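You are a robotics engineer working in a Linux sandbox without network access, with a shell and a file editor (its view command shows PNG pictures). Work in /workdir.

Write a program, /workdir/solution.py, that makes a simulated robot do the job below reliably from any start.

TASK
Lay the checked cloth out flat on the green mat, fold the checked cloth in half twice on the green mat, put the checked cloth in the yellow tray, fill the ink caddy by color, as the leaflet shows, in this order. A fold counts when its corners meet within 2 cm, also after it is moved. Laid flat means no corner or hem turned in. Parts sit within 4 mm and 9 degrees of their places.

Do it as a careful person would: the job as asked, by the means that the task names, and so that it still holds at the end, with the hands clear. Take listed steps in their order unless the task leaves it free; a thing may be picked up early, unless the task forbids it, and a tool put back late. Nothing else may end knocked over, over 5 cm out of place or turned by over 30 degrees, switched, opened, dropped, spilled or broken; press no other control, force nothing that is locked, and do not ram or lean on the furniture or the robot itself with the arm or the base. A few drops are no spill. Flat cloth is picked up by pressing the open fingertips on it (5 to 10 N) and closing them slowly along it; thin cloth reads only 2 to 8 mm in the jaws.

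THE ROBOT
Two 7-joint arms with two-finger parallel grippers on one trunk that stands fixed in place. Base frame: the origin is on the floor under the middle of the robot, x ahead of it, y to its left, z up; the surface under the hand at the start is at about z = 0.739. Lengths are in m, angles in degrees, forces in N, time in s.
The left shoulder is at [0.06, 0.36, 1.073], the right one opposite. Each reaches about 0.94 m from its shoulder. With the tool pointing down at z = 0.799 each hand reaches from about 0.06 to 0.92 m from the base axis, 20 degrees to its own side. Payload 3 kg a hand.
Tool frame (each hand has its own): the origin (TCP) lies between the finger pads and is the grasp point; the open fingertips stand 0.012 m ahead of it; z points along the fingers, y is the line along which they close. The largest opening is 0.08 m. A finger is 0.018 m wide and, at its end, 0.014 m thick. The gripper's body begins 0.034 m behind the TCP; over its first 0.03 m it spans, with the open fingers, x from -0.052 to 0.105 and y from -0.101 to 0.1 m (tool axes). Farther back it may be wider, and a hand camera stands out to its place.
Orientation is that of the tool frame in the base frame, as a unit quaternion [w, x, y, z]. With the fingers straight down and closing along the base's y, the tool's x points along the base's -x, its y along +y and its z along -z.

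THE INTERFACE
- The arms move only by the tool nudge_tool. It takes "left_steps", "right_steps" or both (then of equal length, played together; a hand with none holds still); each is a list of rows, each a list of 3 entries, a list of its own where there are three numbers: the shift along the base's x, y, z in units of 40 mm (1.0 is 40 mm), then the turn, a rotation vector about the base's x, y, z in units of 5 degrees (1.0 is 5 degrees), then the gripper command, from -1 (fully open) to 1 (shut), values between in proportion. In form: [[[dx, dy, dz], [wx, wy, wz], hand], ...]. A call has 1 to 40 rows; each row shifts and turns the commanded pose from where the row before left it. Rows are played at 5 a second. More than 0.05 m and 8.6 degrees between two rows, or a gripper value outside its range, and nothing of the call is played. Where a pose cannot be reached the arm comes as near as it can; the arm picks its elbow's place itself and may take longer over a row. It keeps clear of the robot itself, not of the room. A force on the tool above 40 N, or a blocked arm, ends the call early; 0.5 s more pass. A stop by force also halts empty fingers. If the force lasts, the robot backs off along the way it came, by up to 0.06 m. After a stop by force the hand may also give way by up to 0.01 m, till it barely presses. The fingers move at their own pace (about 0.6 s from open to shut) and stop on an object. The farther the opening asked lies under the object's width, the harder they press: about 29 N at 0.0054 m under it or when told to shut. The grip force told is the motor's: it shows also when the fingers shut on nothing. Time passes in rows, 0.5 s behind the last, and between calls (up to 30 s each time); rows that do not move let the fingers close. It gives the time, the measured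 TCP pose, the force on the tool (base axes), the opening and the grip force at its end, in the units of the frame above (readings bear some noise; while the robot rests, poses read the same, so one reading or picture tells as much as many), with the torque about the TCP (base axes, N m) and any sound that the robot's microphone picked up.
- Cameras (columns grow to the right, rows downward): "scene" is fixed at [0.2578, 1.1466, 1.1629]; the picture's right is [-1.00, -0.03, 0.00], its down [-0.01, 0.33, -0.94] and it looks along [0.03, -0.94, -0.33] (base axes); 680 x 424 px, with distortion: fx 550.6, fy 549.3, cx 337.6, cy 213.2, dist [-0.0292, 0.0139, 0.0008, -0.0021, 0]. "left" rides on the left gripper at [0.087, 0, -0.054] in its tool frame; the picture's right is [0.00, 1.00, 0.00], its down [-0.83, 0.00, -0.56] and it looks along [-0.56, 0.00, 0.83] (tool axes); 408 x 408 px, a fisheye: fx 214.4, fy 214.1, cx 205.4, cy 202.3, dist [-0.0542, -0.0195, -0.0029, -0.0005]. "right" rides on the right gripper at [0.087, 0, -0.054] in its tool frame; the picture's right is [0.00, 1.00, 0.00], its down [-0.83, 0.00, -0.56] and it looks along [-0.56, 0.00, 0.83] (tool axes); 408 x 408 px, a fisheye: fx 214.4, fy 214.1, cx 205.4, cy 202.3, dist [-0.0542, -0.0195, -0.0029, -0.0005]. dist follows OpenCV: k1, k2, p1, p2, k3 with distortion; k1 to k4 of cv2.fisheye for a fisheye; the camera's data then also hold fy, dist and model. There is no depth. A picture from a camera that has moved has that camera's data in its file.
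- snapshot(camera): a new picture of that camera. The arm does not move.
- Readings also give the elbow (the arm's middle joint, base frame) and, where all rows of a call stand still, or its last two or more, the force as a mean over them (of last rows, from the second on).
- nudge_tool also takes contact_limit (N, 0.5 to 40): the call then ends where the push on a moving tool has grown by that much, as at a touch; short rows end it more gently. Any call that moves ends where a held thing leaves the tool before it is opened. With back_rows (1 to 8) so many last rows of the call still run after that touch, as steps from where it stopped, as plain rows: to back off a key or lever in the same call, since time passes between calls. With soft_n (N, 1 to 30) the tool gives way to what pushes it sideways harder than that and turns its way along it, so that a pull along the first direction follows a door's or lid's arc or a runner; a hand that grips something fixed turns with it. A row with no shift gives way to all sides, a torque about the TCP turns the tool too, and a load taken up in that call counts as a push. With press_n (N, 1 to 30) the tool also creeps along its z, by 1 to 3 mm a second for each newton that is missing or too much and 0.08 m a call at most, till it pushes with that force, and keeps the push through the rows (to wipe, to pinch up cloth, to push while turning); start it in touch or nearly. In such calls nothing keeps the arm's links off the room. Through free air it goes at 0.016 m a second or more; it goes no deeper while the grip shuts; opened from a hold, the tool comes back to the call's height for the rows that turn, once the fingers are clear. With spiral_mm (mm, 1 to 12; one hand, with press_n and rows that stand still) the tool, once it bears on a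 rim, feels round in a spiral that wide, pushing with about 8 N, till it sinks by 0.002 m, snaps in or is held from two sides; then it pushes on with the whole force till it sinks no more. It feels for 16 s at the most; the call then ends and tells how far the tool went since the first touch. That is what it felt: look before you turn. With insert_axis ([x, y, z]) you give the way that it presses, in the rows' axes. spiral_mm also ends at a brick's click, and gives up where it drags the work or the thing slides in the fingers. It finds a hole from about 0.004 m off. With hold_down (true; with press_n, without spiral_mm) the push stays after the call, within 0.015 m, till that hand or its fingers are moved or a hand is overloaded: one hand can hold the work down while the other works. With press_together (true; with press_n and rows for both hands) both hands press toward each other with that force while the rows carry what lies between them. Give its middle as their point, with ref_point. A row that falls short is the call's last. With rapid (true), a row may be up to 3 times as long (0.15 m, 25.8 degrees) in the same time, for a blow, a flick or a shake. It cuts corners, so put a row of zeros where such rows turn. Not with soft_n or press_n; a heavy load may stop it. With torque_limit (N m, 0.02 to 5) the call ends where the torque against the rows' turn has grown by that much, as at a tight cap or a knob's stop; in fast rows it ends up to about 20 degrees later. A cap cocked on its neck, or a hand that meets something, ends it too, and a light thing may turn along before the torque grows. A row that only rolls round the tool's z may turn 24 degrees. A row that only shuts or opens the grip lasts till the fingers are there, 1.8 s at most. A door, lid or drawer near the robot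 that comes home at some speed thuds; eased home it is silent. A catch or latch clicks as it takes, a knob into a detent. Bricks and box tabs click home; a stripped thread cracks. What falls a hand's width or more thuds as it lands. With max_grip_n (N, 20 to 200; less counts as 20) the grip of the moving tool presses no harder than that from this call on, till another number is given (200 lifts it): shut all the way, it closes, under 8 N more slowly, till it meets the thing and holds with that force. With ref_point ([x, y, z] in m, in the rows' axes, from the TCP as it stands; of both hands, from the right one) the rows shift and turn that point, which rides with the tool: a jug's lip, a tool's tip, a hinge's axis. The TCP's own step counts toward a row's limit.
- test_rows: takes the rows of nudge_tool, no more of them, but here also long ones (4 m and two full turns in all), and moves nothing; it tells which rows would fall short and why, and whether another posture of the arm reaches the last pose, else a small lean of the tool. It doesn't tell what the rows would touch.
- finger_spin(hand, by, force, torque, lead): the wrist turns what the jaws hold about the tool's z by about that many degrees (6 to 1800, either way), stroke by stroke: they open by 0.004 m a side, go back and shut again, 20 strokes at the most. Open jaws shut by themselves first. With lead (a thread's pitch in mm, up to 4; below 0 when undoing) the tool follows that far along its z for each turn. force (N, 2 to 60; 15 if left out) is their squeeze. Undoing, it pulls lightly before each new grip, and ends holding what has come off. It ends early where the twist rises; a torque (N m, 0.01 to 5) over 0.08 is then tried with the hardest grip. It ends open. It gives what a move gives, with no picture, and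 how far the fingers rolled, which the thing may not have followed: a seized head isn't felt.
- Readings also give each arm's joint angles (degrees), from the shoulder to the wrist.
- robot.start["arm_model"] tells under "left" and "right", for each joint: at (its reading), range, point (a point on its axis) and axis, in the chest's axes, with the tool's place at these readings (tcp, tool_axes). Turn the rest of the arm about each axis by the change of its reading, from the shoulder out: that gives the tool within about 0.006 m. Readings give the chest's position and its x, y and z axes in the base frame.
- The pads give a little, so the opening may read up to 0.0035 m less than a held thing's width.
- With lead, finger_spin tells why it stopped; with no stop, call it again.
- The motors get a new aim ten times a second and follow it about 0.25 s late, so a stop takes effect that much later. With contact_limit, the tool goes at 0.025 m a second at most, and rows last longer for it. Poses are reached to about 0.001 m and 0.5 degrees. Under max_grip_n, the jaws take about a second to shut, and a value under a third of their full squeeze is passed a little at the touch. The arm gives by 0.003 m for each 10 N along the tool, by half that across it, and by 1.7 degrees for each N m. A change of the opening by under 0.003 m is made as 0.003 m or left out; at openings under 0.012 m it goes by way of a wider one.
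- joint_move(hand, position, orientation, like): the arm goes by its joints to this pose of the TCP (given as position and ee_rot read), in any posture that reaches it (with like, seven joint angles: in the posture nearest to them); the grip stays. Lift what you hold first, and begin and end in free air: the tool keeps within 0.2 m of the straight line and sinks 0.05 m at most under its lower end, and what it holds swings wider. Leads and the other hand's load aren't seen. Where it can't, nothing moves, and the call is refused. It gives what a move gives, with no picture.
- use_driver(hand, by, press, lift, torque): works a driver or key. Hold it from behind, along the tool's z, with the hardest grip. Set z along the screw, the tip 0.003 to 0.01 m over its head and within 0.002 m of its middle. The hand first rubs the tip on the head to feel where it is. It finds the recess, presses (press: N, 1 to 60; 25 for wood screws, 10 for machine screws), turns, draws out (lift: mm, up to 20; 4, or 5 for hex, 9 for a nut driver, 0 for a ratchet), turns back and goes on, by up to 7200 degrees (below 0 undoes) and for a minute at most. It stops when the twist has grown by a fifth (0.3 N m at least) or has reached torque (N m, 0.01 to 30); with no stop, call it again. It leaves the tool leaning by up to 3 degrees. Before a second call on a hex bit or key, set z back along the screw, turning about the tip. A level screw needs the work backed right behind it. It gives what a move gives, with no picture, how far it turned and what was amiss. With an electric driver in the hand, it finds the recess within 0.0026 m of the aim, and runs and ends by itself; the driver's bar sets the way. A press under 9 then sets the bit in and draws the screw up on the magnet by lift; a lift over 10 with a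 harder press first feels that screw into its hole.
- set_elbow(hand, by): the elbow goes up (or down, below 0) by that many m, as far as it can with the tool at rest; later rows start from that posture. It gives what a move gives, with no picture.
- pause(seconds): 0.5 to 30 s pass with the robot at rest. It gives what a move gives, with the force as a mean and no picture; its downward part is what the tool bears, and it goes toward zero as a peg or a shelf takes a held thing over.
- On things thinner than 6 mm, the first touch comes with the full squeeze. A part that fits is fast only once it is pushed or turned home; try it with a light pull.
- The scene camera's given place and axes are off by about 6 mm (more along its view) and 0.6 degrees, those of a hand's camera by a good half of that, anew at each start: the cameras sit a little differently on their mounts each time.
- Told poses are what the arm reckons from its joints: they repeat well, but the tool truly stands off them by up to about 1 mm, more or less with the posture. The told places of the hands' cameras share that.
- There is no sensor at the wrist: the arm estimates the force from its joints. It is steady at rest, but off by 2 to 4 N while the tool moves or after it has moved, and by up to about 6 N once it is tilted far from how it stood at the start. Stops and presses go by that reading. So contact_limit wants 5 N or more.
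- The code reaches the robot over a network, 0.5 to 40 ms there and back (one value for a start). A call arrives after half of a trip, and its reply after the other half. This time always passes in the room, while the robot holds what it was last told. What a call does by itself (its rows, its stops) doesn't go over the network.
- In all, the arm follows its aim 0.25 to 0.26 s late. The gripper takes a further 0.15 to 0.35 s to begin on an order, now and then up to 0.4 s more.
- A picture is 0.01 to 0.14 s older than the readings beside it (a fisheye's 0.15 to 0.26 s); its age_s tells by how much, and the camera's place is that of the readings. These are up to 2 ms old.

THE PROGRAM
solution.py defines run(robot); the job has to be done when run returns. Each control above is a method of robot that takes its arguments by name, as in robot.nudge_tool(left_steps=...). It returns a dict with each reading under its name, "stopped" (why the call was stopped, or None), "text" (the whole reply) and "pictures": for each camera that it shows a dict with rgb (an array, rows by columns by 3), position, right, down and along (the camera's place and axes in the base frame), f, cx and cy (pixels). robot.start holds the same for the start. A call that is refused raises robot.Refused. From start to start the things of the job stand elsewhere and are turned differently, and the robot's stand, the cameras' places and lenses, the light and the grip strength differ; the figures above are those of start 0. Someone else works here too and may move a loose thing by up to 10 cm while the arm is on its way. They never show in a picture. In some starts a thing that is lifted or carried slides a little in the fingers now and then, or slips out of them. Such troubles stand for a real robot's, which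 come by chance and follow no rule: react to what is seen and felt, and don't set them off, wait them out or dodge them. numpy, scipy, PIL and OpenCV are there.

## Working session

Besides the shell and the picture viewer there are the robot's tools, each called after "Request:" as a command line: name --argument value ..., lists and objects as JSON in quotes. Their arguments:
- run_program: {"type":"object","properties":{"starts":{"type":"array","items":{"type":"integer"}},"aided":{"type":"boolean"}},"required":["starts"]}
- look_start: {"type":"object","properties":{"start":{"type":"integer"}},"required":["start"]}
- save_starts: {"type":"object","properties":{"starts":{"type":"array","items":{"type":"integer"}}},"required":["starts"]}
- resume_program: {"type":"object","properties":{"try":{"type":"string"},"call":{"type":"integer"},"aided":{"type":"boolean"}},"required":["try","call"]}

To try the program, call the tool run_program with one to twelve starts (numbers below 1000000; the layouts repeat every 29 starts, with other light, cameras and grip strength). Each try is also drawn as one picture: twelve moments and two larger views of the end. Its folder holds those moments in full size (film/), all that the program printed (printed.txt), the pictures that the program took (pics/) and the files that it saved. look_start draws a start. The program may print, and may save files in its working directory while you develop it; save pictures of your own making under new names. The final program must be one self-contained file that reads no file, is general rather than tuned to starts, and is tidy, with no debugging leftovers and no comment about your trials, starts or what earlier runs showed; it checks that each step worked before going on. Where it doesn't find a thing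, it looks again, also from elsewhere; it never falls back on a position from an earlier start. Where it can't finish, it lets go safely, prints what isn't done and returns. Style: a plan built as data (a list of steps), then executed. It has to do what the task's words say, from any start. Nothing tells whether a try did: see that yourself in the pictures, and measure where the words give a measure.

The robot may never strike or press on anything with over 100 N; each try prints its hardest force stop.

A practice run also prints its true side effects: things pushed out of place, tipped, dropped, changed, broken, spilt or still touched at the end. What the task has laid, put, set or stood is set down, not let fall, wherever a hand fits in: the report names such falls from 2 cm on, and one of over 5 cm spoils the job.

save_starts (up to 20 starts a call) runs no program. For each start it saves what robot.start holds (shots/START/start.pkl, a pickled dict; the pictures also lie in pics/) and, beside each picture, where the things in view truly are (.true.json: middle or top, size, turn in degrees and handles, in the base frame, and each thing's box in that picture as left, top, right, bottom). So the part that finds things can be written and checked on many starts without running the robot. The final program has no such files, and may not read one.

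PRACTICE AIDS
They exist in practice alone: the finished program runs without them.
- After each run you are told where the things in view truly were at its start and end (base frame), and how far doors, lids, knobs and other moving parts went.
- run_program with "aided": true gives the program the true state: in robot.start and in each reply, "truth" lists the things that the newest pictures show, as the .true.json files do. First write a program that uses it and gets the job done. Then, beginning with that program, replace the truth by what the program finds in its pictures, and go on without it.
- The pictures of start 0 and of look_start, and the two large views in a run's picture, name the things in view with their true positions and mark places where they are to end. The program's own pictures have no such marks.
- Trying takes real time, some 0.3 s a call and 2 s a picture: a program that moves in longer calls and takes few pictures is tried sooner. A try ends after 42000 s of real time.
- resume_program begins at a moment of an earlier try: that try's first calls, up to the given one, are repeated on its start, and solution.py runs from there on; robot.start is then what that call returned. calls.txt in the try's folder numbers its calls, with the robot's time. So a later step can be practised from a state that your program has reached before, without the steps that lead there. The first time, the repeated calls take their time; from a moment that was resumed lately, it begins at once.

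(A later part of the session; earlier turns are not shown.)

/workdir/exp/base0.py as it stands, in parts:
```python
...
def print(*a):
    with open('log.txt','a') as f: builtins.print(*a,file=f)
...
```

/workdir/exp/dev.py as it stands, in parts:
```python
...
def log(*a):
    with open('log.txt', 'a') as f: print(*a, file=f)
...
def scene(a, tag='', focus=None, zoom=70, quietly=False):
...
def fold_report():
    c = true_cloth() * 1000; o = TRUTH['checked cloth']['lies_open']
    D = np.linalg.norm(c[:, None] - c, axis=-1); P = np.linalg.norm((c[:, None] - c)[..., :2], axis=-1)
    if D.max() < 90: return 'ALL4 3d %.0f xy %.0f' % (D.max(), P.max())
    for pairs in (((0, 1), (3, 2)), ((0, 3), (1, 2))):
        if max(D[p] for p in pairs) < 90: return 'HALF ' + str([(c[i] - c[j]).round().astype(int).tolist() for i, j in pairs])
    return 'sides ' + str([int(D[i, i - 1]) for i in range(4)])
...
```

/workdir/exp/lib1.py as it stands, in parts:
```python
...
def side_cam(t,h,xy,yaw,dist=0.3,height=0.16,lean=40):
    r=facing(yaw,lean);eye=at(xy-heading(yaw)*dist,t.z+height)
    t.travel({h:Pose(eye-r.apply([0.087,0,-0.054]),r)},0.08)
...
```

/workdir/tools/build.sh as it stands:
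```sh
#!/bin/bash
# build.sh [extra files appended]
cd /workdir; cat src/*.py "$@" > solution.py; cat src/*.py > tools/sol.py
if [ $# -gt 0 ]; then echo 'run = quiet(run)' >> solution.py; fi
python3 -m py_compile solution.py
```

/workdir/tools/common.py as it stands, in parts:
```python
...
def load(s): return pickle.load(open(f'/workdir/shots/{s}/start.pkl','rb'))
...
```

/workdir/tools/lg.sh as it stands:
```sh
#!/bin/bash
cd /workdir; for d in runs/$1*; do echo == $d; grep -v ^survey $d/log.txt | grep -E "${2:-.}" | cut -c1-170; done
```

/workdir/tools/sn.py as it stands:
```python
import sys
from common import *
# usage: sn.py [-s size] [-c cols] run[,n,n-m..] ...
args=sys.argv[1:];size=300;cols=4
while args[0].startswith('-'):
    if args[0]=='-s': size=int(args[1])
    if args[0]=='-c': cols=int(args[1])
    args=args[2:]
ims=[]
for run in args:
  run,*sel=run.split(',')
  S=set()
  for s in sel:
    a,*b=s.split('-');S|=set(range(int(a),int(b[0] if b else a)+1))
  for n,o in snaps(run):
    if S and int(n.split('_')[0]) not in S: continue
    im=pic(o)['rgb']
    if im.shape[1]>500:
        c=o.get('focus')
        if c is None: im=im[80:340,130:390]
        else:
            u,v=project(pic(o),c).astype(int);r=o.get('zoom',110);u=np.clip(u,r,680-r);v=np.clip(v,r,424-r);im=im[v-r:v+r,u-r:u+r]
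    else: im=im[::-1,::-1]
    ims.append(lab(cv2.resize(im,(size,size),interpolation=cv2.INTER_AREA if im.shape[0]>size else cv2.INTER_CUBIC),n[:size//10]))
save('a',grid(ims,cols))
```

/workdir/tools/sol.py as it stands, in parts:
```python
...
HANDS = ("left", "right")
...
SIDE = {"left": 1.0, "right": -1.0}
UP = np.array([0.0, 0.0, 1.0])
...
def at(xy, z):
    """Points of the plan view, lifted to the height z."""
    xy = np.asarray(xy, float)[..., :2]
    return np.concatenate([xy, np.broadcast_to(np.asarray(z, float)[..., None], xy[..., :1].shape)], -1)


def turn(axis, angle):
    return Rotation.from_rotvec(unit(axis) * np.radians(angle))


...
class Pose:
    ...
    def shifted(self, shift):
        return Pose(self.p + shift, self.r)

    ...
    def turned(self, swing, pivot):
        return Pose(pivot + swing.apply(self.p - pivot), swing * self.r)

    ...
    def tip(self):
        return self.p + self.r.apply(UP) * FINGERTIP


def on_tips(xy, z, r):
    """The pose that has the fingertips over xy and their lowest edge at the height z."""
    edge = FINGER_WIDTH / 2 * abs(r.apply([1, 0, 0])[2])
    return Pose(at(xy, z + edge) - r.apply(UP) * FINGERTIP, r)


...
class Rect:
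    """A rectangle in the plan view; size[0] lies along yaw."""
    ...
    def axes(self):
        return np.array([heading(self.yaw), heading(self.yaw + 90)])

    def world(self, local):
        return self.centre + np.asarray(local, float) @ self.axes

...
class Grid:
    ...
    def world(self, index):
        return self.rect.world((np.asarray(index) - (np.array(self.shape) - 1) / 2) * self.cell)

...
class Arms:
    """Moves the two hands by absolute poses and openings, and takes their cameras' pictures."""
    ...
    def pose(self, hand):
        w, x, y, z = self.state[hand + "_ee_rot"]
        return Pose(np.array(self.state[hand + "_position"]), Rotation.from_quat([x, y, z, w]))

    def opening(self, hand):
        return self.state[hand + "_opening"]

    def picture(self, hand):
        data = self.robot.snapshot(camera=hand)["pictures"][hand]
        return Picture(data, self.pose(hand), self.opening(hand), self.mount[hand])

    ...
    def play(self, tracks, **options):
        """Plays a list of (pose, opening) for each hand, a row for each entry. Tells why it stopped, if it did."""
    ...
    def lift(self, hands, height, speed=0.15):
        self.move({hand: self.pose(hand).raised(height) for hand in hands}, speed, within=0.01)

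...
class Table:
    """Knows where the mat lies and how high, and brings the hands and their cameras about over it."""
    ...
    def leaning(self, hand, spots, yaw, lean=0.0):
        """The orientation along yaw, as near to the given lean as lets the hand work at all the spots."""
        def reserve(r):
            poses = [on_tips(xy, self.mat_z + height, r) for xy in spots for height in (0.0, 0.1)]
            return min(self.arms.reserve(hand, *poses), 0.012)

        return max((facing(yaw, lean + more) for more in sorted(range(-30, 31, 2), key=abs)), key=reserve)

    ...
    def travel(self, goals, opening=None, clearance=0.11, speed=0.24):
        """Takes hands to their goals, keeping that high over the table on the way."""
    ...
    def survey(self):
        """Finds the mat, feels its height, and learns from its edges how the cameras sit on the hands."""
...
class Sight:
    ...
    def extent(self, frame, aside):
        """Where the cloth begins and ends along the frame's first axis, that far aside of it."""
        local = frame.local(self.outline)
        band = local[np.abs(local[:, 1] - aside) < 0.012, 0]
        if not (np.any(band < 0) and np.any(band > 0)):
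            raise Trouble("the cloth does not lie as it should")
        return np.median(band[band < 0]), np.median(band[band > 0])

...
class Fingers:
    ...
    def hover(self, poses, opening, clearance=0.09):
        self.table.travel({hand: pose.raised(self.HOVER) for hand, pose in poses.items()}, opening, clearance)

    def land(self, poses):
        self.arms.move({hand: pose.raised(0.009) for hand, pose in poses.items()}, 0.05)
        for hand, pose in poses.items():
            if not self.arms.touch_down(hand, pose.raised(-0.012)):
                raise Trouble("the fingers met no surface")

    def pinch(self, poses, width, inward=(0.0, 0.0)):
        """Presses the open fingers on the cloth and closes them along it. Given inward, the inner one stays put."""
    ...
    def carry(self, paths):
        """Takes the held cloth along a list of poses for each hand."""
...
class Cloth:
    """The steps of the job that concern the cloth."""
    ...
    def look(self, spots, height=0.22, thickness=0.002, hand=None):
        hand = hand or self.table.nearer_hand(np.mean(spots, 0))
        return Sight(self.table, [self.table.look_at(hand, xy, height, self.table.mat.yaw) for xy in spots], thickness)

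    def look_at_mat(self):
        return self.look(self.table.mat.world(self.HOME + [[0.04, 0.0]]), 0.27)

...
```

```bash
cd /workdir && for d in runs/0*; do grep -H "passed its limit" $d/moves.txt 2>/dev/null| python3 -c "
import sys,re
for l in sys.stdin:
    j=re.findall(r'\[([-\d\.]+(?:, [-\d\.]+){6})\]',l)
    print(l.split('/')[1],l.split(' ')[2][-30:],j,re.findall(r'limit at \d+',l))
"; done; python3 -c "
import pickle
s=pickle.load(open('/workdir/shots/0/start.pkl','rb'))
m=s['arm_model']['left']
print(m if not isinstance(m,dict) else {k:v for k,v in m.items()})"
```

```text
037_start9 pinch.land.move.glide ['-13.8, 25.9, 10.9, 134.1, -18.5, 18.6, -30.7'] ['limit at 46']
038_start27 ay_flat.draw_onto_mat._w.pinch ['12.1, 16.1, 1.0, 162.6, -26.2, 7.3, -2.4'] ['limit at 51']
038_start27 ay_flat.draw_onto_mat._w.pinch ['12.0, 16.1, 1.0, 162.7, -26.3, 7.0, -2.4'] ['limit at 54']
038_start27 ay_flat.draw_onto_mat._w.pinch ['12.0, 16.2, 1.0, 162.6, -26.4, 6.7, -2.3'] ['limit at 65']
038_start27 ay_flat.draw_onto_mat._w.pinch ['12.0, 16.2, 0.9, 162.7, -26.5, 6.4, -2.4'] ['limit at 60']
039_start0 ay_flat.draw_onto_mat._w.pinch ['-1.9, 18.1, -3.6, 162.8, -26.2, 0.0, -22.0'] ['limit at 51']
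039_start0 ay_flat.draw_onto_mat._w.pinch ['-2.2, 18.1, -3.3, 162.6, -26.1, 0.5, -22.1'] ['limit at 48']
039_start1 ay_flat.draw_onto_mat._w.pinch ['-12.6, 22.0, 0.8, 156.4, -10.8, 1.6, -43.1'] ['limit at 52']
039_start1 ay_flat.draw_onto_mat._w.pinch ['-12.8, 22.1, 1.0, 156.3, -10.8, 1.6, -43.2'] ['limit at 46']
039_start1 ay_flat.draw_onto_mat._w.pinch ['-12.8, 22.0, 1.1, 156.3, -10.8, 1.7, -43.1'] ['limit at 59']
039_start1 ay_flat.draw_onto_mat._w.pinch ['-12.8, 22.1, 1.0, 156.2, -10.8, 1.6, -43.1'] ['limit at 45']
039_start8 ay_flat.draw_onto_mat._w.pinch ['1.3, 19.1, 2.7, 158.2, -18.3, 2.8, -21.6'] ['limit at 48']
{'at': [2.67, -38.19, 0.37, 156.86, 0.3, 61.26, 2.99], 'range': [[-164.0, 164.0], [-99.0, 99.0], [-164.0, 164.0], [6.0, 174.0], [-164.0, 164.0], [-33.0, 179.0], [-209.0, 119.0]], 'point': [[0.06, 0.36, 0.0], [0.06, 0.36, 0.0], [-0.1352, 0.3691, 0.2484], [-0.0704, 0.3656, 0.2994], [0.3056, 0.3465, 0.1875], [0.3056, 0.3465, 0.1875], [0.3936, 0.3421, 0.0806]], 'axis': [[0.0, 0.0, -1.0], [0.0467, 0.9989, 0.0], [0.6176, -0.0288, -0.786], [0.0517, 0.9987, 0.004], [-0.8763, 0.0435, 0.4798], [0.0492, 0.9988, -0.0006], [-0.0012, 0.0006, 1.0]], 'slides': [False, False, False, False, False, False, False], 'tcp': [0.3937, 0.3421, -0.0194], 'tool_axes': [[-1.0, -0.0029, -0.0012], [-0.0029, 1.0, -0.0006], [0.0012, -0.0006, -1.0]]}
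```

View /workdir/v/a.png

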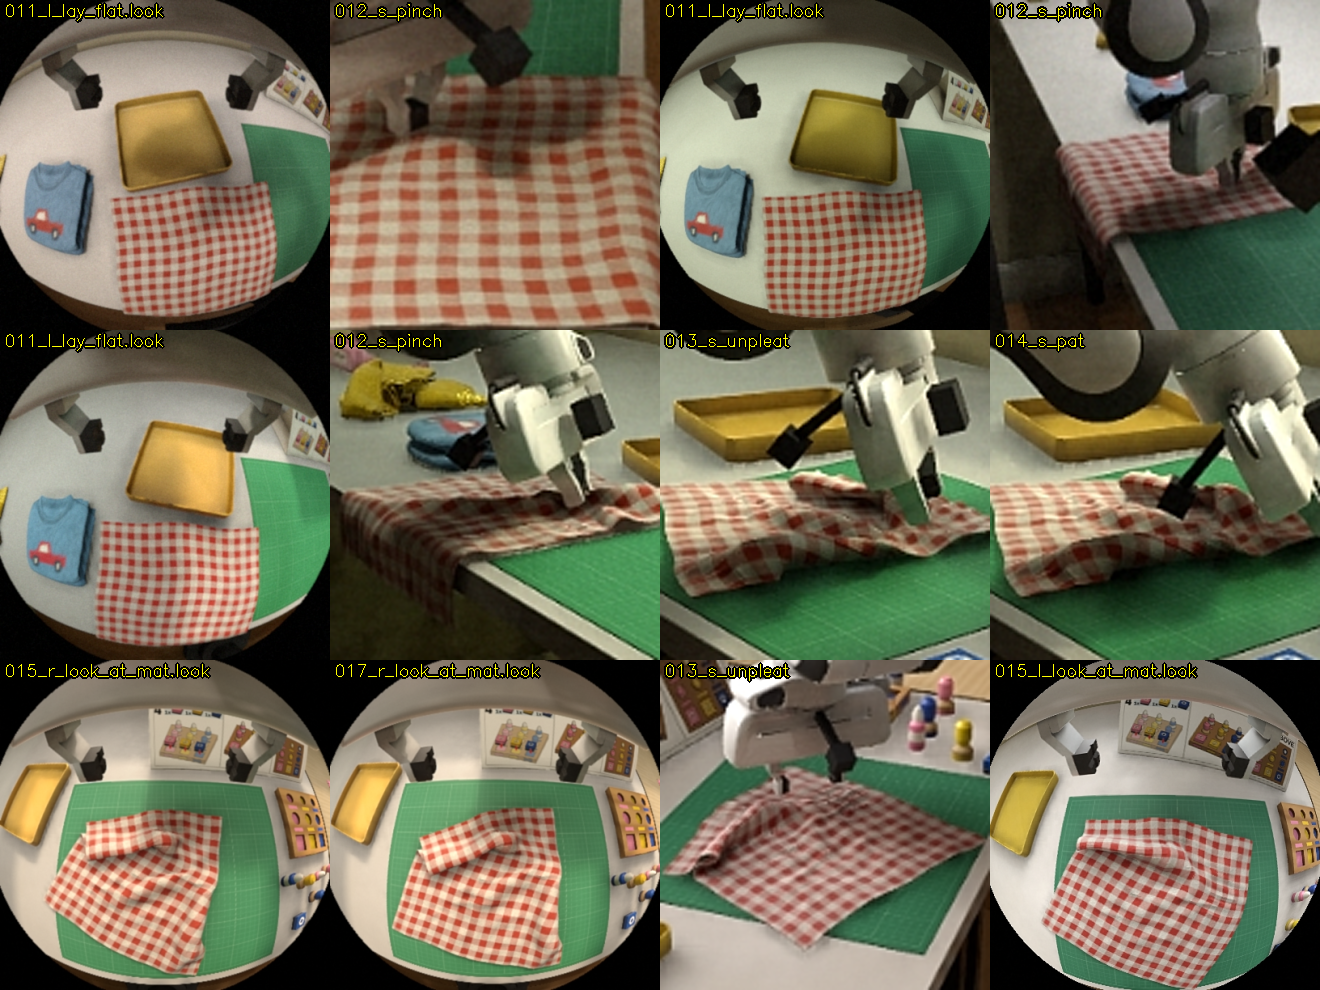

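```bash
cd /workdir && for d in runs/0*; do grep -H "'press_n': 8" $d/moves.txt 2>/dev/null| grep -v "passed its" | python3 -c "
import sys,re
for l in sys.stdin:
    j=re.findall(r'\[([-\d\.]+(?:, [-\d\.]+){6})\]',l)
    print(l.split('/')[1],l.split(' ')[2][-24:],[[int(float(x)) for x in a.split(',')] for a in j])
"; done | tail -32; grep -E "draw_onto|pinch" runs/039_start8/moves.txt | head -7| cut -c1-420
```

```text
026_start0 n._run_code.<module>.run [[-105, -42, 147, 118, 41, 31, 11]]
026_start0 n._run_code.<module>.run [[-121, -32, 147, 138, 54, 21, -22]]
026_start0 n._run_code.<module>.run [[-120, -33, 146, 137, 53, 22, -20]]
026_start0 n._run_code.<module>.run [[-119, -33, 146, 137, 53, 22, -20]]
026_start0 n._run_code.<module>.run [[-118, -33, 146, 137, 53, 22, -19]]
026_start0 n._run_code.<module>.run [[-118, -33, 145, 137, 53, 22, -18]]
027_start0 n_code.<module>.run.grab [[-105, -42, 147, 118, 41, 31, 11]]
029_start0 n_code.<module>.run.grab [[-105, -40, 138, 132, 54, 28, -11]]
030_start0 n_code.<module>.run.grab [[-102, -41, 137, 129, 52, 30, -5]]
030_start0 n_code.<module>.run.grab [[-102, -41, 137, 129, 52, 30, -7]]
034_start0 <module>._w.run.grab [[-48, -74, 111, 162, 114, 73, -124], [33, 28, 14, 143, -24, 0, -19]]
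034_start0 <module>._w.run.grab [[-49, -74, 111, 161, 114, 74, -124], [33, 29, 14, 143, -24, 0, -19]]
035_start0 <module>._w.run.grab [[-86, -71, 111, 131, 90, 61, -34]]
035_start0 <module>._w.run.grab [[-86, -71, 112, 131, 90, 61, -34]]
037_start27 t.draw_onto_mat._w.pinch [[3, 21, 5, 152, -19, 6, -12]]
037_start7 t.draw_onto_mat._w.pinch [[-19, 51, 29, 110, -9, 4, -44]]
038_start27 lat._w.strip_off_laundry [[-10, 21, -6, 151, -32, 7, 18]]
038_start27 lat._w.strip_off_laundry [[-6, 17, -1, 149, -24, 13, 17]]
038_start27 lat._w.strip_off_laundry [[-2, 19, -6, 154, -34, 6, 29]]
038_start9 t.draw_onto_mat._w.pinch [[-14, 25, 9, 141, -18, 13, -30]]
039_start0 t.draw_onto_mat._w.pinch [[-1, 18, -4, 162, -26, 0, -21]]
039_start3 t.draw_onto_mat._w.pinch [[-8, 44, 20, 116, -7, 9, -42]]
039_start5 t.draw_onto_mat._w.pinch [[7, 20, 4, 156, -25, 2, -13]]
039_start5 fold_once.fold._w.pinch [[34, 20, 2, 156, -12, 3, -49], [31, 23, 10, 155, -17, -6, -23]]
039_start7 t.draw_onto_mat._w.pinch [[-11, 43, 19, 112, -16, 19, -35]]
039_start7 fold_once.fold._w.pinch [[-6, 43, 27, 115, 3, 21, -86], [11, 40, 16, 115, -4, 19, -56]]
039_start8 t.draw_onto_mat._w.pinch [[1, 19, 2, 158, -18, 2, -21]]
039_start8 fold_once.fold._w.pinch [[25, 19, 7, 155, 19, 2, -80], [34, 27, 12, 143, 15, 2, -55]]
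039_start8 fold_again.fold._w.pinch [[43, 36, -20, 123, 32, 25, -8]]
039_start8 fold_again.fold._w.pinch [[43, 36, -20, 123, 32, 25, -8]]
039_start8 _w.stow._w.pinch [[51, 40, -17, 112, 30, 29, 8]]
039_start8 _w.stow._w.pinch [[52, 40, -18, 112, 30, 29, 9]]
46.7 27 pinch.land.move.glide {} ('left', 2, array([0.4225, 0.3064, 0.7655]), array([0.4225, 0.3066, 0.7661]), '0.4', 0.0439, 0.1, [0.0, 0.6, 2.1], [-1.2, 17.3, 5.2, 158.6, -17.5, 4.7, -23.1]) []
48.2 29 pinch.land.touch_down.glide {'contact_limit': 5.0} ('left', 8, array([0.4225, 0.3064, 0.7445]), array([0.423 , 0.3059, 0.7583]), '0.4', 0.0439, 0.0, [-0.4, 0.1, 2.1], [0.4, 19.1, 3.6, 158.0, -18.2, 3.4, -22.3]) ["stopped in row 5 (left hand): the force on the tool changed by as much as was asked; the commanded pose now lies on the row's line, as far along as the tool got"]
50.0 33 lay_flat.draw_onto_mat._w.pinch {'press_n': 8} ('left', 26, array([0.423 , 0.3059, 0.7583]), array([0.4228, 0.3066, 0.7582]), '0.3', 0.0349, 0.0, [-1.2, 0.0, 4.4], [1.3, 19.1, 2.7, 158.2, -18.3, 2.8, -21.6]) ['stops so far: 1, the hardest at 48 N', 'stopped in row 5 (left hand): the force on the tool passed its limit at 48 N (the readings are from after the stop); the commanded pose is now the measured one']
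57.9 48 lay_flat.draw_onto_mat._w.pinch {'press_n': 8} ('left', 20, array([0.4228, 0.3066, 0.7582]), array([0.4224, 0.307 , 0.7583]), '0.1', 0.0018, 41.8, [-1.7, 0.9, 2.6], [1.1, 19.1, 2.7, 158.3, -18.5, 2.8, -21.8]) ['stops so far: 1, the hardest at 48 N']
58.8 51 _w.pinch.move.glide {} ('left', 2, array([0.4224, 0.307 , 0.7683]), array([0.423 , 0.3069, 0.7662]), '0.1', 0.0018, 42.1, [-0.1, 0.5, -1.1], [-0.4, 17.3, 4.3, 158.8, -17.9, 4.1, -22.4]) ['stops so far: 1, the hardest at 48 N']
60.1 54 draw_onto_mat.draw.move.glide {} ('left', 4, array([0.4201, 0.3087, 0.7954]), array([0.4201, 0.3086, 0.796 ]), '0.3', 0.0018, 42.1, [0.6, 0.8, 0.0], [-32.1, 15.9, 28.2, 166.0, -21.5, -10.5, -28.0]) ['stops so far: 1, the hardest at 48 N']
62.0 57 draw_onto_mat.draw.move.glide {} ('left', 7, array([0.4814, 0.2311, 0.7954]), array([0.4809, 0.2309, 0.7952]), '0.5', 0.0018, 41.9, [-1.2, 1.5, 1.3], [-11.3, 20.4, 21.8, 154.4, -12.2, -6.3, -23.2]) ['stops so far: 1, the hardest at 48 N']
```

```bash
cd /workdir/tools; python3 sn.py -s 300 -c 5 039_start7,17-24 039_start8,17-24 039_start5,17,18
```

```text
(no output)
```

View /workdir/v/a.png

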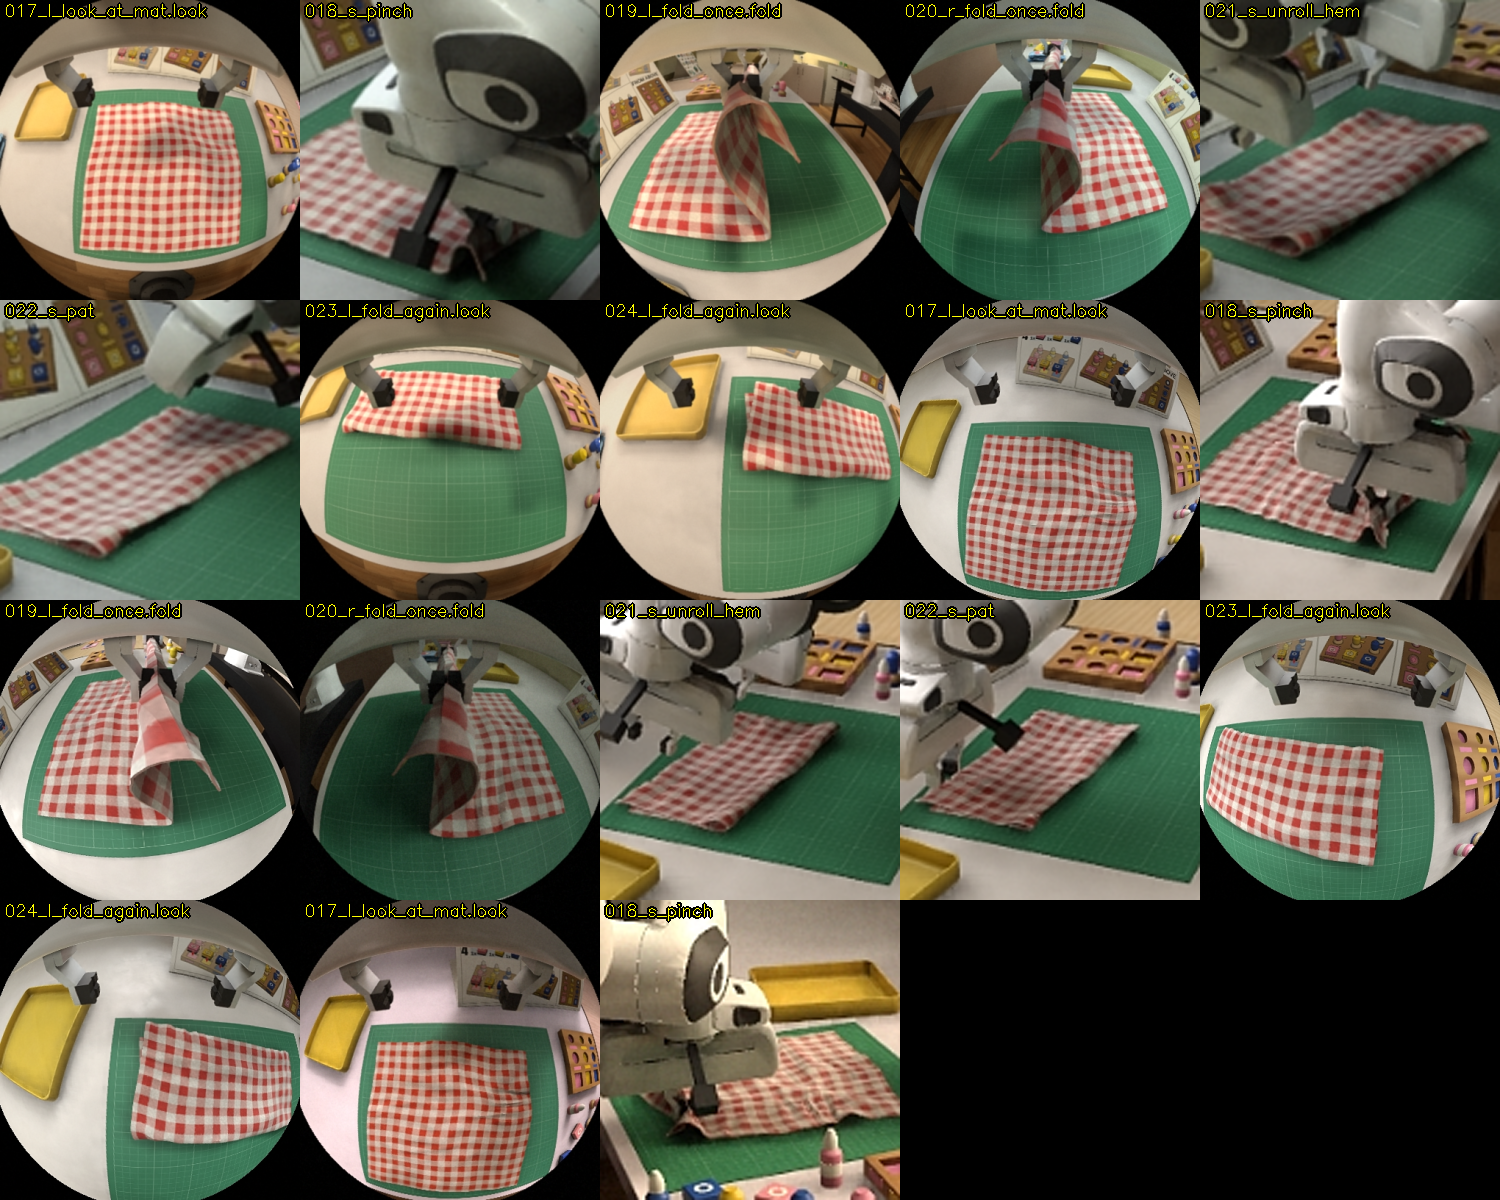

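```bash
cd /workdir && cat > exp/e22.py <<'E'
def mid_fold(c,w=0.044,span=0.086):
    t,a,f=c.table,c.arms,c.fingers
    s=c.look_at_mat();piece=s.rect
    R={h:t.leaning(h,piece.world([[0.1,span*SIDE[h]],[-0.08,span*SIDE[h]]]),piece.yaw-90*SIDE[h],10) for h in HANDS}
    t.travel({h:on_tips(piece.world([0,0.17*SIDE[h]]),t.z+0.13,R[h]) for h in HANDS})
    X={h:np.mean(s.extent(piece,span*SIDE[h])) for h in HANDS};log(X)
    P={h:on_tips(piece.world([X[h],span*SIDE[h]]),t.mat_z,R[h]) for h in HANDS}
    f.hover(P,w);f.pinch(P,w)
    def path(pts): return {h:[on_tips(piece.world([x,span*SIDE[h]]),t.mat_z+z,R[h]) for x,z in pts] for h in HANDS}
    f.carry(path([(0.08*k,0.01+0.15*k) for k in np.linspace(0,1,12)[1:]]))
    a.state=a.robot.pause(seconds=0.5);scene(a,'hang');[a.picture(h) for h in HANDS]
    f.carry(path([(0.08-0.17*k,0.135-0.127*k) for k in np.linspace(-0.1,1,22)]+[(-0.09-0.01*k,0.008) for k in (1,2)]))
    scene(a,'laid');[a.picture(h) for h in HANDS]
    a.play({h:[(a.pose(h).shifted(at(-piece.axes[0],0)*(o/2-0.004)),o) for o in (0.012,0.018,0.024,0.03)] for h in HANDS})
    a.lift(HANDS,0.05);scene(a,'free');log(fold_report(),_CALLS);[a.picture(h) for h in HANDS]
def run(robot):
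    a=Arms(robot);t=Table(a);t.survey();c=Cloth(t)
    mid_fold(c)
E
tools/build.sh exp/dev.py exp/e22.py
```

```text
(no output)
```

Request:
resume_program --try "039_start7" --call 60 --aided true

```text
start 7: the program ran to its end; ended at 137 s after 28 calls; force stops 0; side effects: none; picture: runs/040_start7/film.png
truly, at the start (base frame, m): checked cloth middle [0.627, 0.322, 0.735], its own corners [[0.534, 0.498, 0.689], [0.515, 0.198, 0.665], [0.743, 0.151, 0.744], [0.79, 0.45, 0.742]], 86% lying open; green mat top [0.715, -0.021, 0.743], turned -94.0 degrees; yellow tray top [0.883, 0.296, 0.745], turned -95.0 degrees; pink ink cube middle [0.62, -0.446, 0.752], turned -3.0 degrees; pink dauber middle [0.556, -0.293, 0.767], turned -155.0 degrees; pink ink refill middle [0.558, -0.361, 0.771], turned -154.0 degrees; yellow ink cube middle [0.538, -0.417, 0.752], turned -50.0 degrees; yellow dauber middle [0.646, -0.24, 0.767], turned 27.0 degrees; yellow ink refill middle [0.625, -0.372, 0.771], turned -96.0 degrees; blue ink cube middle [0.67, -0.396, 0.752], turned -172.0 degrees; blue dauber middle [0.661, -0.32, 0.767], turned 61.0 degrees; blue ink refill middle [0.673, -0.448, 0.771], turned -91.0 degrees; oak ink caddy middle [0.787, -0.352, 0.752], turned -94.0 degrees
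truly, at the end (base frame, m): checked cloth middle [0.654, 0.018, 0.747], its own corners [[0.748, 0.163, 0.744], [0.706, -0.138, 0.744], [0.711, -0.135, 0.745], [0.741, 0.16, 0.746]], 53% lying open; green mat top [0.715, -0.021, 0.743], turned -94.0 degrees; yellow tray top [0.883, 0.296, 0.745], turned -95.0 degrees; pink dauber middle [0.556, -0.293, 0.767], turned -155.0 degrees; pink ink refill middle [0.558, -0.361, 0.771], turned -154.0 degrees; yellow ink cube middle [0.538, -0.417, 0.752], turned -50.0 degrees; yellow tray middle [0.883, 0.296, 0.755], turned -95.0 degrees; oak ink caddy middle [0.787, -0.352, 0.752], turned -94.0 degrees
```

```bash
cd /workdir; tools/lg.sh 040; cd tools; python3 sn.py -s 300 -c 4 040
```

```text
== runs/040_start7
   sight [1] at [-15,27] size [299,305] yaw -2.6 area 1.01 gaps [4,2,2,5]
{'left': np.float64(-0.0003870152479959754), 'right': np.float64(-0.007120369969474488)}
   !! 120.0 run.mid_fold._w.pinch stopped in row 23 (left hand): the held thing left the tool; the commanded pose is now the measured one
126 c14 #2 pinch 2.1 2.1 sides [266, 302, 262, 299] top 36 0.91
  #3 hang [[790, 156, 761], [748, -143, 768], [762, -135, 768], [792, 145, 771]] top 0.918 open 0.12
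  #6 laid [[747, 163, 744], [706, -137, 744], [711, -135, 745], [740, 160, 746]] top 0.77 open 0.49
  #9 free [[748, 163, 744], [706, -138, 744], [711, -135, 745], [741, 160, 746]] top 0.762 open 0.53
HALF [[7, 3, -2], [-5, -3, -1]] [26]
```

View /workdir/v/a.png

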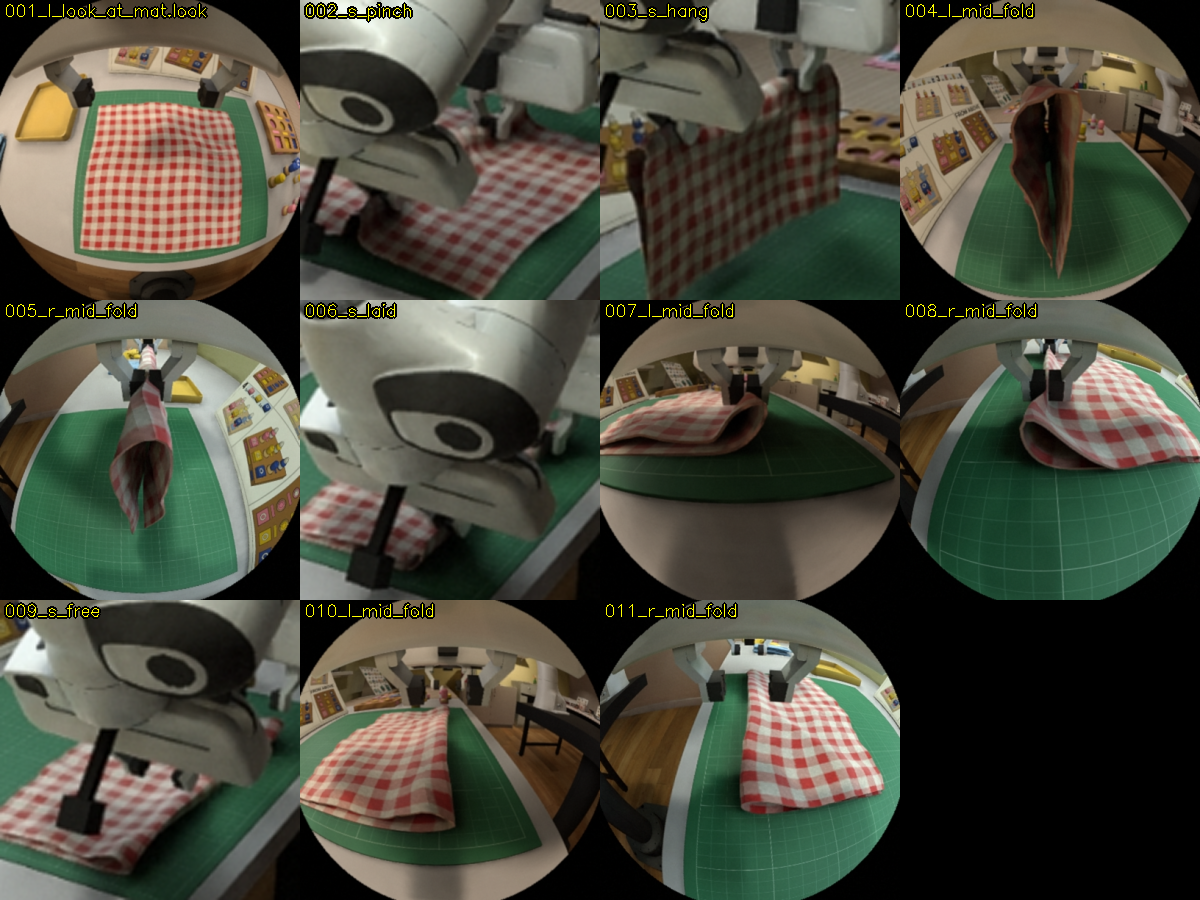

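```bash
cd /workdir && tail -3 runs/040_start7/calls.txt | cut -c1-150; cat exp/e10.py exp/e9.py | cut -c1-200; cat > exp/e23.py <<'E'
def run(robot):
    a=Arms(robot);t=Table(a);t.survey();c=Cloth(t);f=c.fingers
    s=c.look([t.mat.world([-0.02,0.03])],0.24,0.004,'left');piece=s.rect;h='left'
    for w,F in ((0.08,8),(0.08,20),(0.06,4)):
        r=t.leaning(h,[piece.centre],piece.yaw)
        P={h:on_tips(piece.centre,t.mat_z,r)}
        f.hover(P,w);f.land(P)
        ww=w
        for _ in range(3):
            if not a.play({h:[(a.pose(h),o) for o in np.r_[[ww]*4,np.linspace(ww,0,int(ww/0.0039)+2)]]},press_n=F): break
            ww=a.opening(h)
        a.lift([h],0.04,0.05);scene(a,'up');a.picture(h);log(w,F,a.opening(h),fold_report(),_CALLS)
        if a.opening(h)>0.003: break
        a.lift([h],-0.02,0.05);f.land(P);a.play({h:[(a.pose(h),o) for o in np.arange(0.012,0.081,0.004)]},press_n=3);a.lift([h],0.04);scene(a,'back');log(fold_report())
E
tools/build.sh exp/dev.py exp/e23.py
```

```text
86 137.4 s snapshot
87 137.4 s snapshot
88 137.4 s snapshot
def run(robot):
    r=R(robot);r.st=robot.pause(seconds=0.5);h='left'
    for tilt,w,end,dx in [(3,0.048,0,0.06),(3,0.048,1,0.025),(2,0.048,0,0.025),(5,0.048,1,0.06),(3,0.06,0,0.06),(3,0.036,1,0.06)]:
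        c=r.cloth();print('--',tilt,w,end,dx,c.tolist())
        xo=min(c[:,0])
        e,u=(([xo-dx,min(c[1][1],c[2][1])],[0,1.]),([xo-dx,max(c[0][1],c[3][1])+0.003],[0,-1.]))[end]
        scoop(r,{h:(e,u,down(0))},w,tilt);r.snap(h)
        r.go(left=(r.pos(h)+[0,u[1]*0.02,0.05],),step=0.01)
        c=r.cloth();print('   lifted',r.st[h+'_opening'],r.st[h+'_gripper_force'],c[:,2],r.st['stopped'])
        r.go(left=(np.r_[e[0],e[1]+u[1]*0.04,0.764],),step=0.01)
        r.rows(left_steps=[[[0,-u[1]*0.15,0],Z,gcmd(0.012*i)] for i in range(1,7)])
        r.go(left=(r.pos(h)+[0,0,0.06],),step=0.02)
def run(robot):
    k=variant()
    r=R(robot);r.st=robot.pause(seconds=0.5)
    w=0.044;ix=w/2+0.009
    for att in range(3):
        c=r.cloth('st')
        xo=min(c[1][0],c[2][0]);ye=max(c[1][1],c[2][1])
        if k==0: T={'left':([xo-0.06,ye+ix],down(0))}
        if k==1:
            T={'left':([xo-0.125,ye+ix],ry(-25)*down(0)),'right':([xo-0.018,ye+ix],ry(25)*down(180))}
            if att==0:
                r.go(left=([0.38,0.05,0.85],T['left'][1]),right=([0.50,-0.12,0.92],down(90)))
                r.go(right=([0.53,-0.02,0.86],T['right'][1]));print(r.st['text'])
        pinch2(r,T,w,f=8,hover=0.03)
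        r.go(**{h:(r.pos(h)+[0,0,0.01],) for h in T})
        if all(r.st[h+'_opening']>0.001 for h in T): break
        r.rows(**{h+'_steps':[[Z,Z,gcmd(w)],[[0,0,1],Z,gcmd(w)]] for h in T})
    c=r.cloth('pinched')
    c=carry(r,T,[0,1],(c[0][1]+c[3][1])/2-r.pos('left')[1]-0.06,0.768)
```

Request:
resume_program --try "040_start7" --call 88 --aided true

```text
start 7: the program ran to its end; ended at 160 s after 13 calls; force stops 0; side effects: ink cloth is still touched; picture: runs/041_start7/film.png
truly, at the start (base frame, m): checked cloth middle [0.627, 0.322, 0.735], its own corners [[0.534, 0.498, 0.689], [0.515, 0.198, 0.665], [0.743, 0.151, 0.744], [0.79, 0.45, 0.742]], 86% lying open; green mat top [0.715, -0.021, 0.743], turned -94.0 degrees; yellow tray top [0.883, 0.296, 0.745], turned -95.0 degrees; pink ink cube middle [0.62, -0.446, 0.752], turned -3.0 degrees; pink dauber middle [0.556, -0.293, 0.767], turned -155.0 degrees; pink ink refill middle [0.558, -0.361, 0.771], turned -154.0 degrees; yellow ink cube middle [0.538, -0.417, 0.752], turned -50.0 degrees; yellow dauber middle [0.646, -0.24, 0.767], turned 27.0 degrees; yellow ink refill middle [0.625, -0.372, 0.771], turned -96.0 degrees; blue ink cube middle [0.67, -0.396, 0.752], turned -172.0 degrees; blue dauber middle [0.661, -0.32, 0.767], turned 61.0 degrees; blue ink refill middle [0.673, -0.448, 0.771], turned -91.0 degrees; oak ink caddy middle [0.787, -0.352, 0.752], turned -94.0 degrees
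truly, at the end (base frame, m): checked cloth middle [0.654, 0.018, 0.765], its own corners [[0.748, 0.127, 0.744], [0.703, -0.104, 0.744], [0.707, -0.102, 0.745], [0.74, 0.122, 0.746]], 38% lying open; green mat top [0.715, -0.021, 0.743], turned -94.0 degrees; yellow tray top [0.883, 0.296, 0.745], turned -95.0 degrees; pink ink cube middle [0.62, -0.446, 0.752], turned -3.0 degrees; pink dauber middle [0.556, -0.293, 0.767], turned -155.0 degrees; pink ink refill middle [0.558, -0.361, 0.771], turned -154.0 degrees; yellow ink cube middle [0.538, -0.417, 0.752], turned -50.0 degrees; yellow dauber middle [0.646, -0.24, 0.767], turned 27.0 degrees; yellow ink refill middle [0.625, -0.372, 0.771], turned -96.0 degrees; blue ink cube middle [0.67, -0.396, 0.752], turned -172.0 degrees; blue dauber middle [0.661, -0.32, 0.767], turned 61.0 degrees; blue ink refill middle [0.673, -0.448, 0.771], turned -91.0 degrees; yellow tray middle [0.883, 0.296, 0.755], turned -95.0 degrees; ink caddy leaflet middle [1.033, -0.088, 0.874], turned -102.0 degrees; oak ink caddy middle [0.787, -0.352, 0.752], turned -94.0 degrees
```

```bash
cd /workdir; tools/lg.sh 041; cd tools; python3 sn.py -s 300 -c 5 041
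```

```text
== runs/041_start7
   sight [1] at [-64,31] size [152,301] yaw -2.0 area 0.52 gaps [1,1,3,4]
  #2 up [[748, 127, 744], [703, -104, 744], [707, -102, 745], [740, 122, 746]] top 0.821 open 0.38
0.08 8 0.0034 HALF [[8, 5, -2], [-4, -2, -1]] [13]
```

View /workdir/v/a.png

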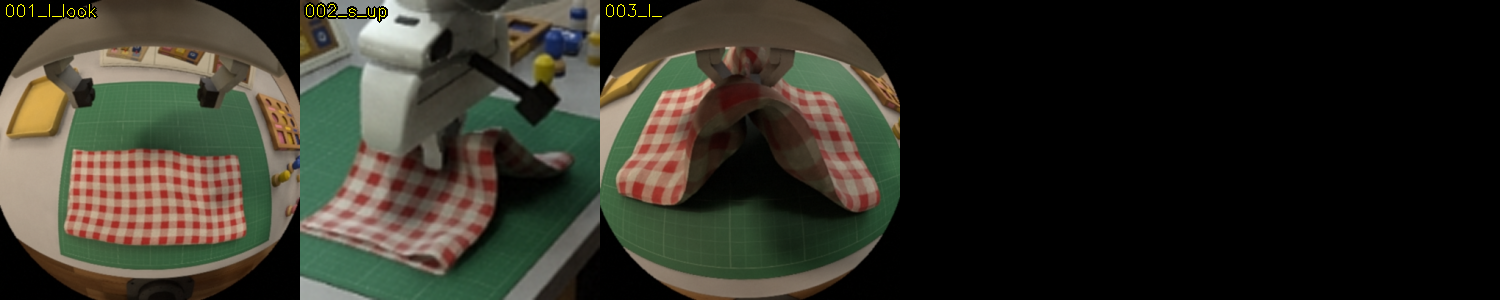

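```bash
cd /workdir && cat > exp/e24.py <<'E'
def run(robot):
    a=Arms(robot);t=Table(a);t.survey();c=Cloth(t);f=c.fingers;h='left'
    p=a.pose(h);r=p.r;fr=Rect(p.tip[:2],np.zeros(2),p.yaw+90)
    side_cam(t,'right',fr.world([0,0]),p.yaw+40,0.3,0.16,35)
    def path(pts): return {h:[on_tips(fr.world([x,0]),t.mat_z+z,r) for x,z in pts]}
    f.carry(path([(-0.05*k,0.04+0.085*k) for k in np.linspace(0,1,9)[1:]]))
    a.state=a.robot.pause(seconds=0.5);scene(a,'hang');[a.picture(h) for h in HANDS]
    f.carry(path([(-0.05+0.13*k,0.10-0.09*k) for k in np.linspace(-0.1,1,18)]+[(0.08+0.01*k,0.01) for k in (1,2)]))
    scene(a,'laid');[a.picture(h) for h in HANDS];log(fold_report(),_CALLS)
    a.play({h:[(a.pose(h).shifted(at(fr.axes[0],0)*(o/2-0.004)),o) for o in np.arange(0.012,0.061,0.008)]})
    scene(a,'open');[a.picture(h) for h in HANDS]
    a.lift([h],0.06);scene(a,'free');log(fold_report(),_CALLS);[a.picture(h) for h in HANDS]
E
tools/build.sh exp/dev.py exp/lib1.py exp/e24.py
```

```text
(no output)
```

Request:
resume_program --try "041_start7" --call 101 --aided true

```text
start 7: the program ran to its end; ended at 175 s after 18 calls; force stops 0; side effects: none; picture: runs/042_start7/film.png
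truly, at the start (base frame, m): checked cloth middle [0.627, 0.322, 0.735], its own corners [[0.534, 0.498, 0.689], [0.515, 0.198, 0.665], [0.743, 0.151, 0.744], [0.79, 0.45, 0.742]], 86% lying open; green mat top [0.715, -0.021, 0.743], turned -94.0 degrees; yellow tray top [0.883, 0.296, 0.745], turned -95.0 degrees; pink ink cube middle [0.62, -0.446, 0.752], turned -3.0 degrees; pink dauber middle [0.556, -0.293, 0.767], turned -155.0 degrees; pink ink refill middle [0.558, -0.361, 0.771], turned -154.0 degrees; yellow ink cube middle [0.538, -0.417, 0.752], turned -50.0 degrees; yellow dauber middle [0.646, -0.24, 0.767], turned 27.0 degrees; yellow ink refill middle [0.625, -0.372, 0.771], turned -96.0 degrees; blue ink cube middle [0.67, -0.396, 0.752], turned -172.0 degrees; blue dauber middle [0.661, -0.32, 0.767], turned 61.0 degrees; blue ink refill middle [0.673, -0.448, 0.771], turned -91.0 degrees; oak ink caddy middle [0.787, -0.352, 0.752], turned -94.0 degrees
truly, at the end (base frame, m): checked cloth middle [0.673, 0.12, 0.753], its own corners [[0.8, 0.184, 0.744], [0.714, -0.012, 0.744], [0.714, -0.014, 0.746], [0.778, 0.206, 0.742]], 43% lying open; green mat top [0.715, -0.021, 0.743], turned -94.0 degrees; yellow tray top [0.883, 0.296, 0.745], turned -95.0 degrees; pink ink cube middle [0.62, -0.446, 0.752], turned -3.0 degrees; pink dauber middle [0.556, -0.293, 0.767], turned -155.0 degrees; pink ink refill middle [0.558, -0.361, 0.771], turned -154.0 degrees; yellow ink cube middle [0.538, -0.417, 0.752], turned -50.0 degrees; yellow dauber middle [0.646, -0.24, 0.767], turned 27.0 degrees; yellow ink refill middle [0.625, -0.372, 0.771], turned -96.0 degrees; blue ink cube middle [0.67, -0.396, 0.752], turned -172.0 degrees; blue dauber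 middle [0.661, -0.32, 0.767], turned 61.0 degrees; blue ink refill middle [0.673, -0.448, 0.771], turned -91.0 degrees; yellow tray middle [0.883, 0.296, 0.755], turned -95.0 degrees; oak ink caddy middle [0.787, -0.352, 0.752], turned -94.0 degrees; ink caddy leaflet middle [1.033, -0.088, 0.874], turned -102.0 degrees; folded blue baby t-shirt middle [0.75, 0.566, 0.751]
```

```bash
cd /workdir; tools/lg.sh 042; cd tools; python3 sn.py -s 250 -c 6 042
```

```text
== runs/042_start7
  #1 hang [[738, 2, 754], [696, -74, 756], [711, -93, 765], [730, 2, 758]] top 0.898 open 0.16
  #4 laid [[791, 165, 744], [713, -10, 744], [714, -12, 746], [771, 202, 742]] top 0.793 open 0.38
HALF [[20, -37, 2], [-1, 2, -2]] [10]
  #7 open [[800, 183, 744], [714, -12, 744], [714, -14, 746], [778, 206, 742]] top 0.793 open 0.43
  #10 free [[800, 184, 744], [714, -12, 744], [714, -14, 746], [778, 206, 742]] top 0.793 open 0.43
HALF [[22, -22, 2], [0, 2, -2]] [16]
```

View /workdir/v/a.png

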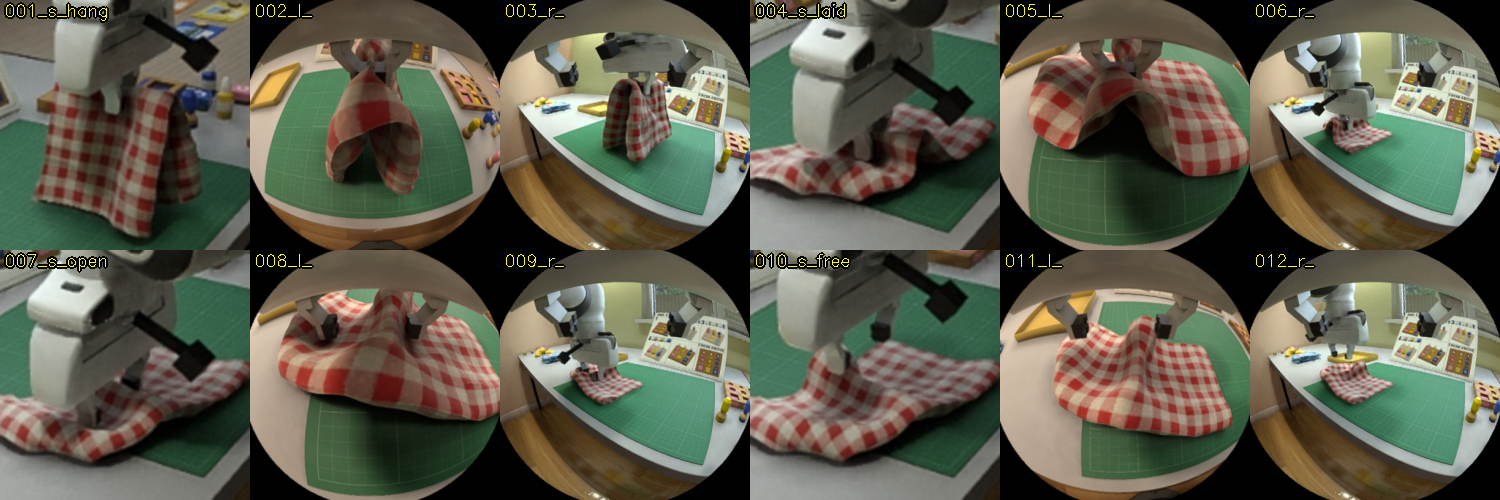

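```bash
cd /workdir && cat > exp/e24.py <<'E'
def run(robot):
    a=Arms(robot);t=Table(a);t.survey();c=Cloth(t);f=c.fingers;h='left'
    p=a.pose(h);r=p.r;fr=Rect(p.tip[:2],np.zeros(2),p.yaw+90)
    side_cam(t,'right',fr.world([0,0]),p.yaw+40,0.36,0.16,35)
    ax=np.cross(UP,at(fr.axes[0],0))
    def P(x,z,ro):
        q=on_tips(fr.world([x,0]),t.mat_z+z,r);return q.turned(turn(ax,ro),q.tip)
    def path(pts): return {h:[P(*v) for v in pts]}
    f.carry(path([(-0.09*k,0.04+0.085*np.sin(k*np.pi/2),35*k*k) for k in np.linspace(0,1,12)[1:]]))
    a.state=a.robot.pause(seconds=0.5);scene(a,'hang');[a.picture(h) for h in HANDS]
    f.carry(path([(-0.09+0.07*k,max(0.1,0.125-0.08*k),35) for k in np.linspace(0.1,1,10)]))
    scene(a,'trip');[a.picture(h) for h in HANDS]
    f.carry(path([(-0.02+0.09*np.sin(k*1.3)/np.sin(1.3),0.01+0.09*(np.cos(k*1.3)-np.cos(1.3))/(1-np.cos(1.3)),35-20*k*k) for k in np.linspace(0,1,16)[1:]]+[(0.07+0.005*k,0.01,15) for k in (1,2)]))
    scene(a,'laid');[a.picture(h) for h in HANDS];log(fold_report(),_CALLS)
    a.play({h:[(P(0.08+o/2-0.004,0.01,15*(1-o/0.06)),o) for o in np.arange(0.012,0.061,0.008)]})
    scene(a,'open');[a.picture(h) for h in HANDS]
    a.lift([h],0.06);scene(a,'free');log(fold_report(),_CALLS);[a.picture(h) for h in HANDS]
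E
tools/build.sh exp/dev.py exp/lib1.py exp/e24.py
```

```text
(no output)
```

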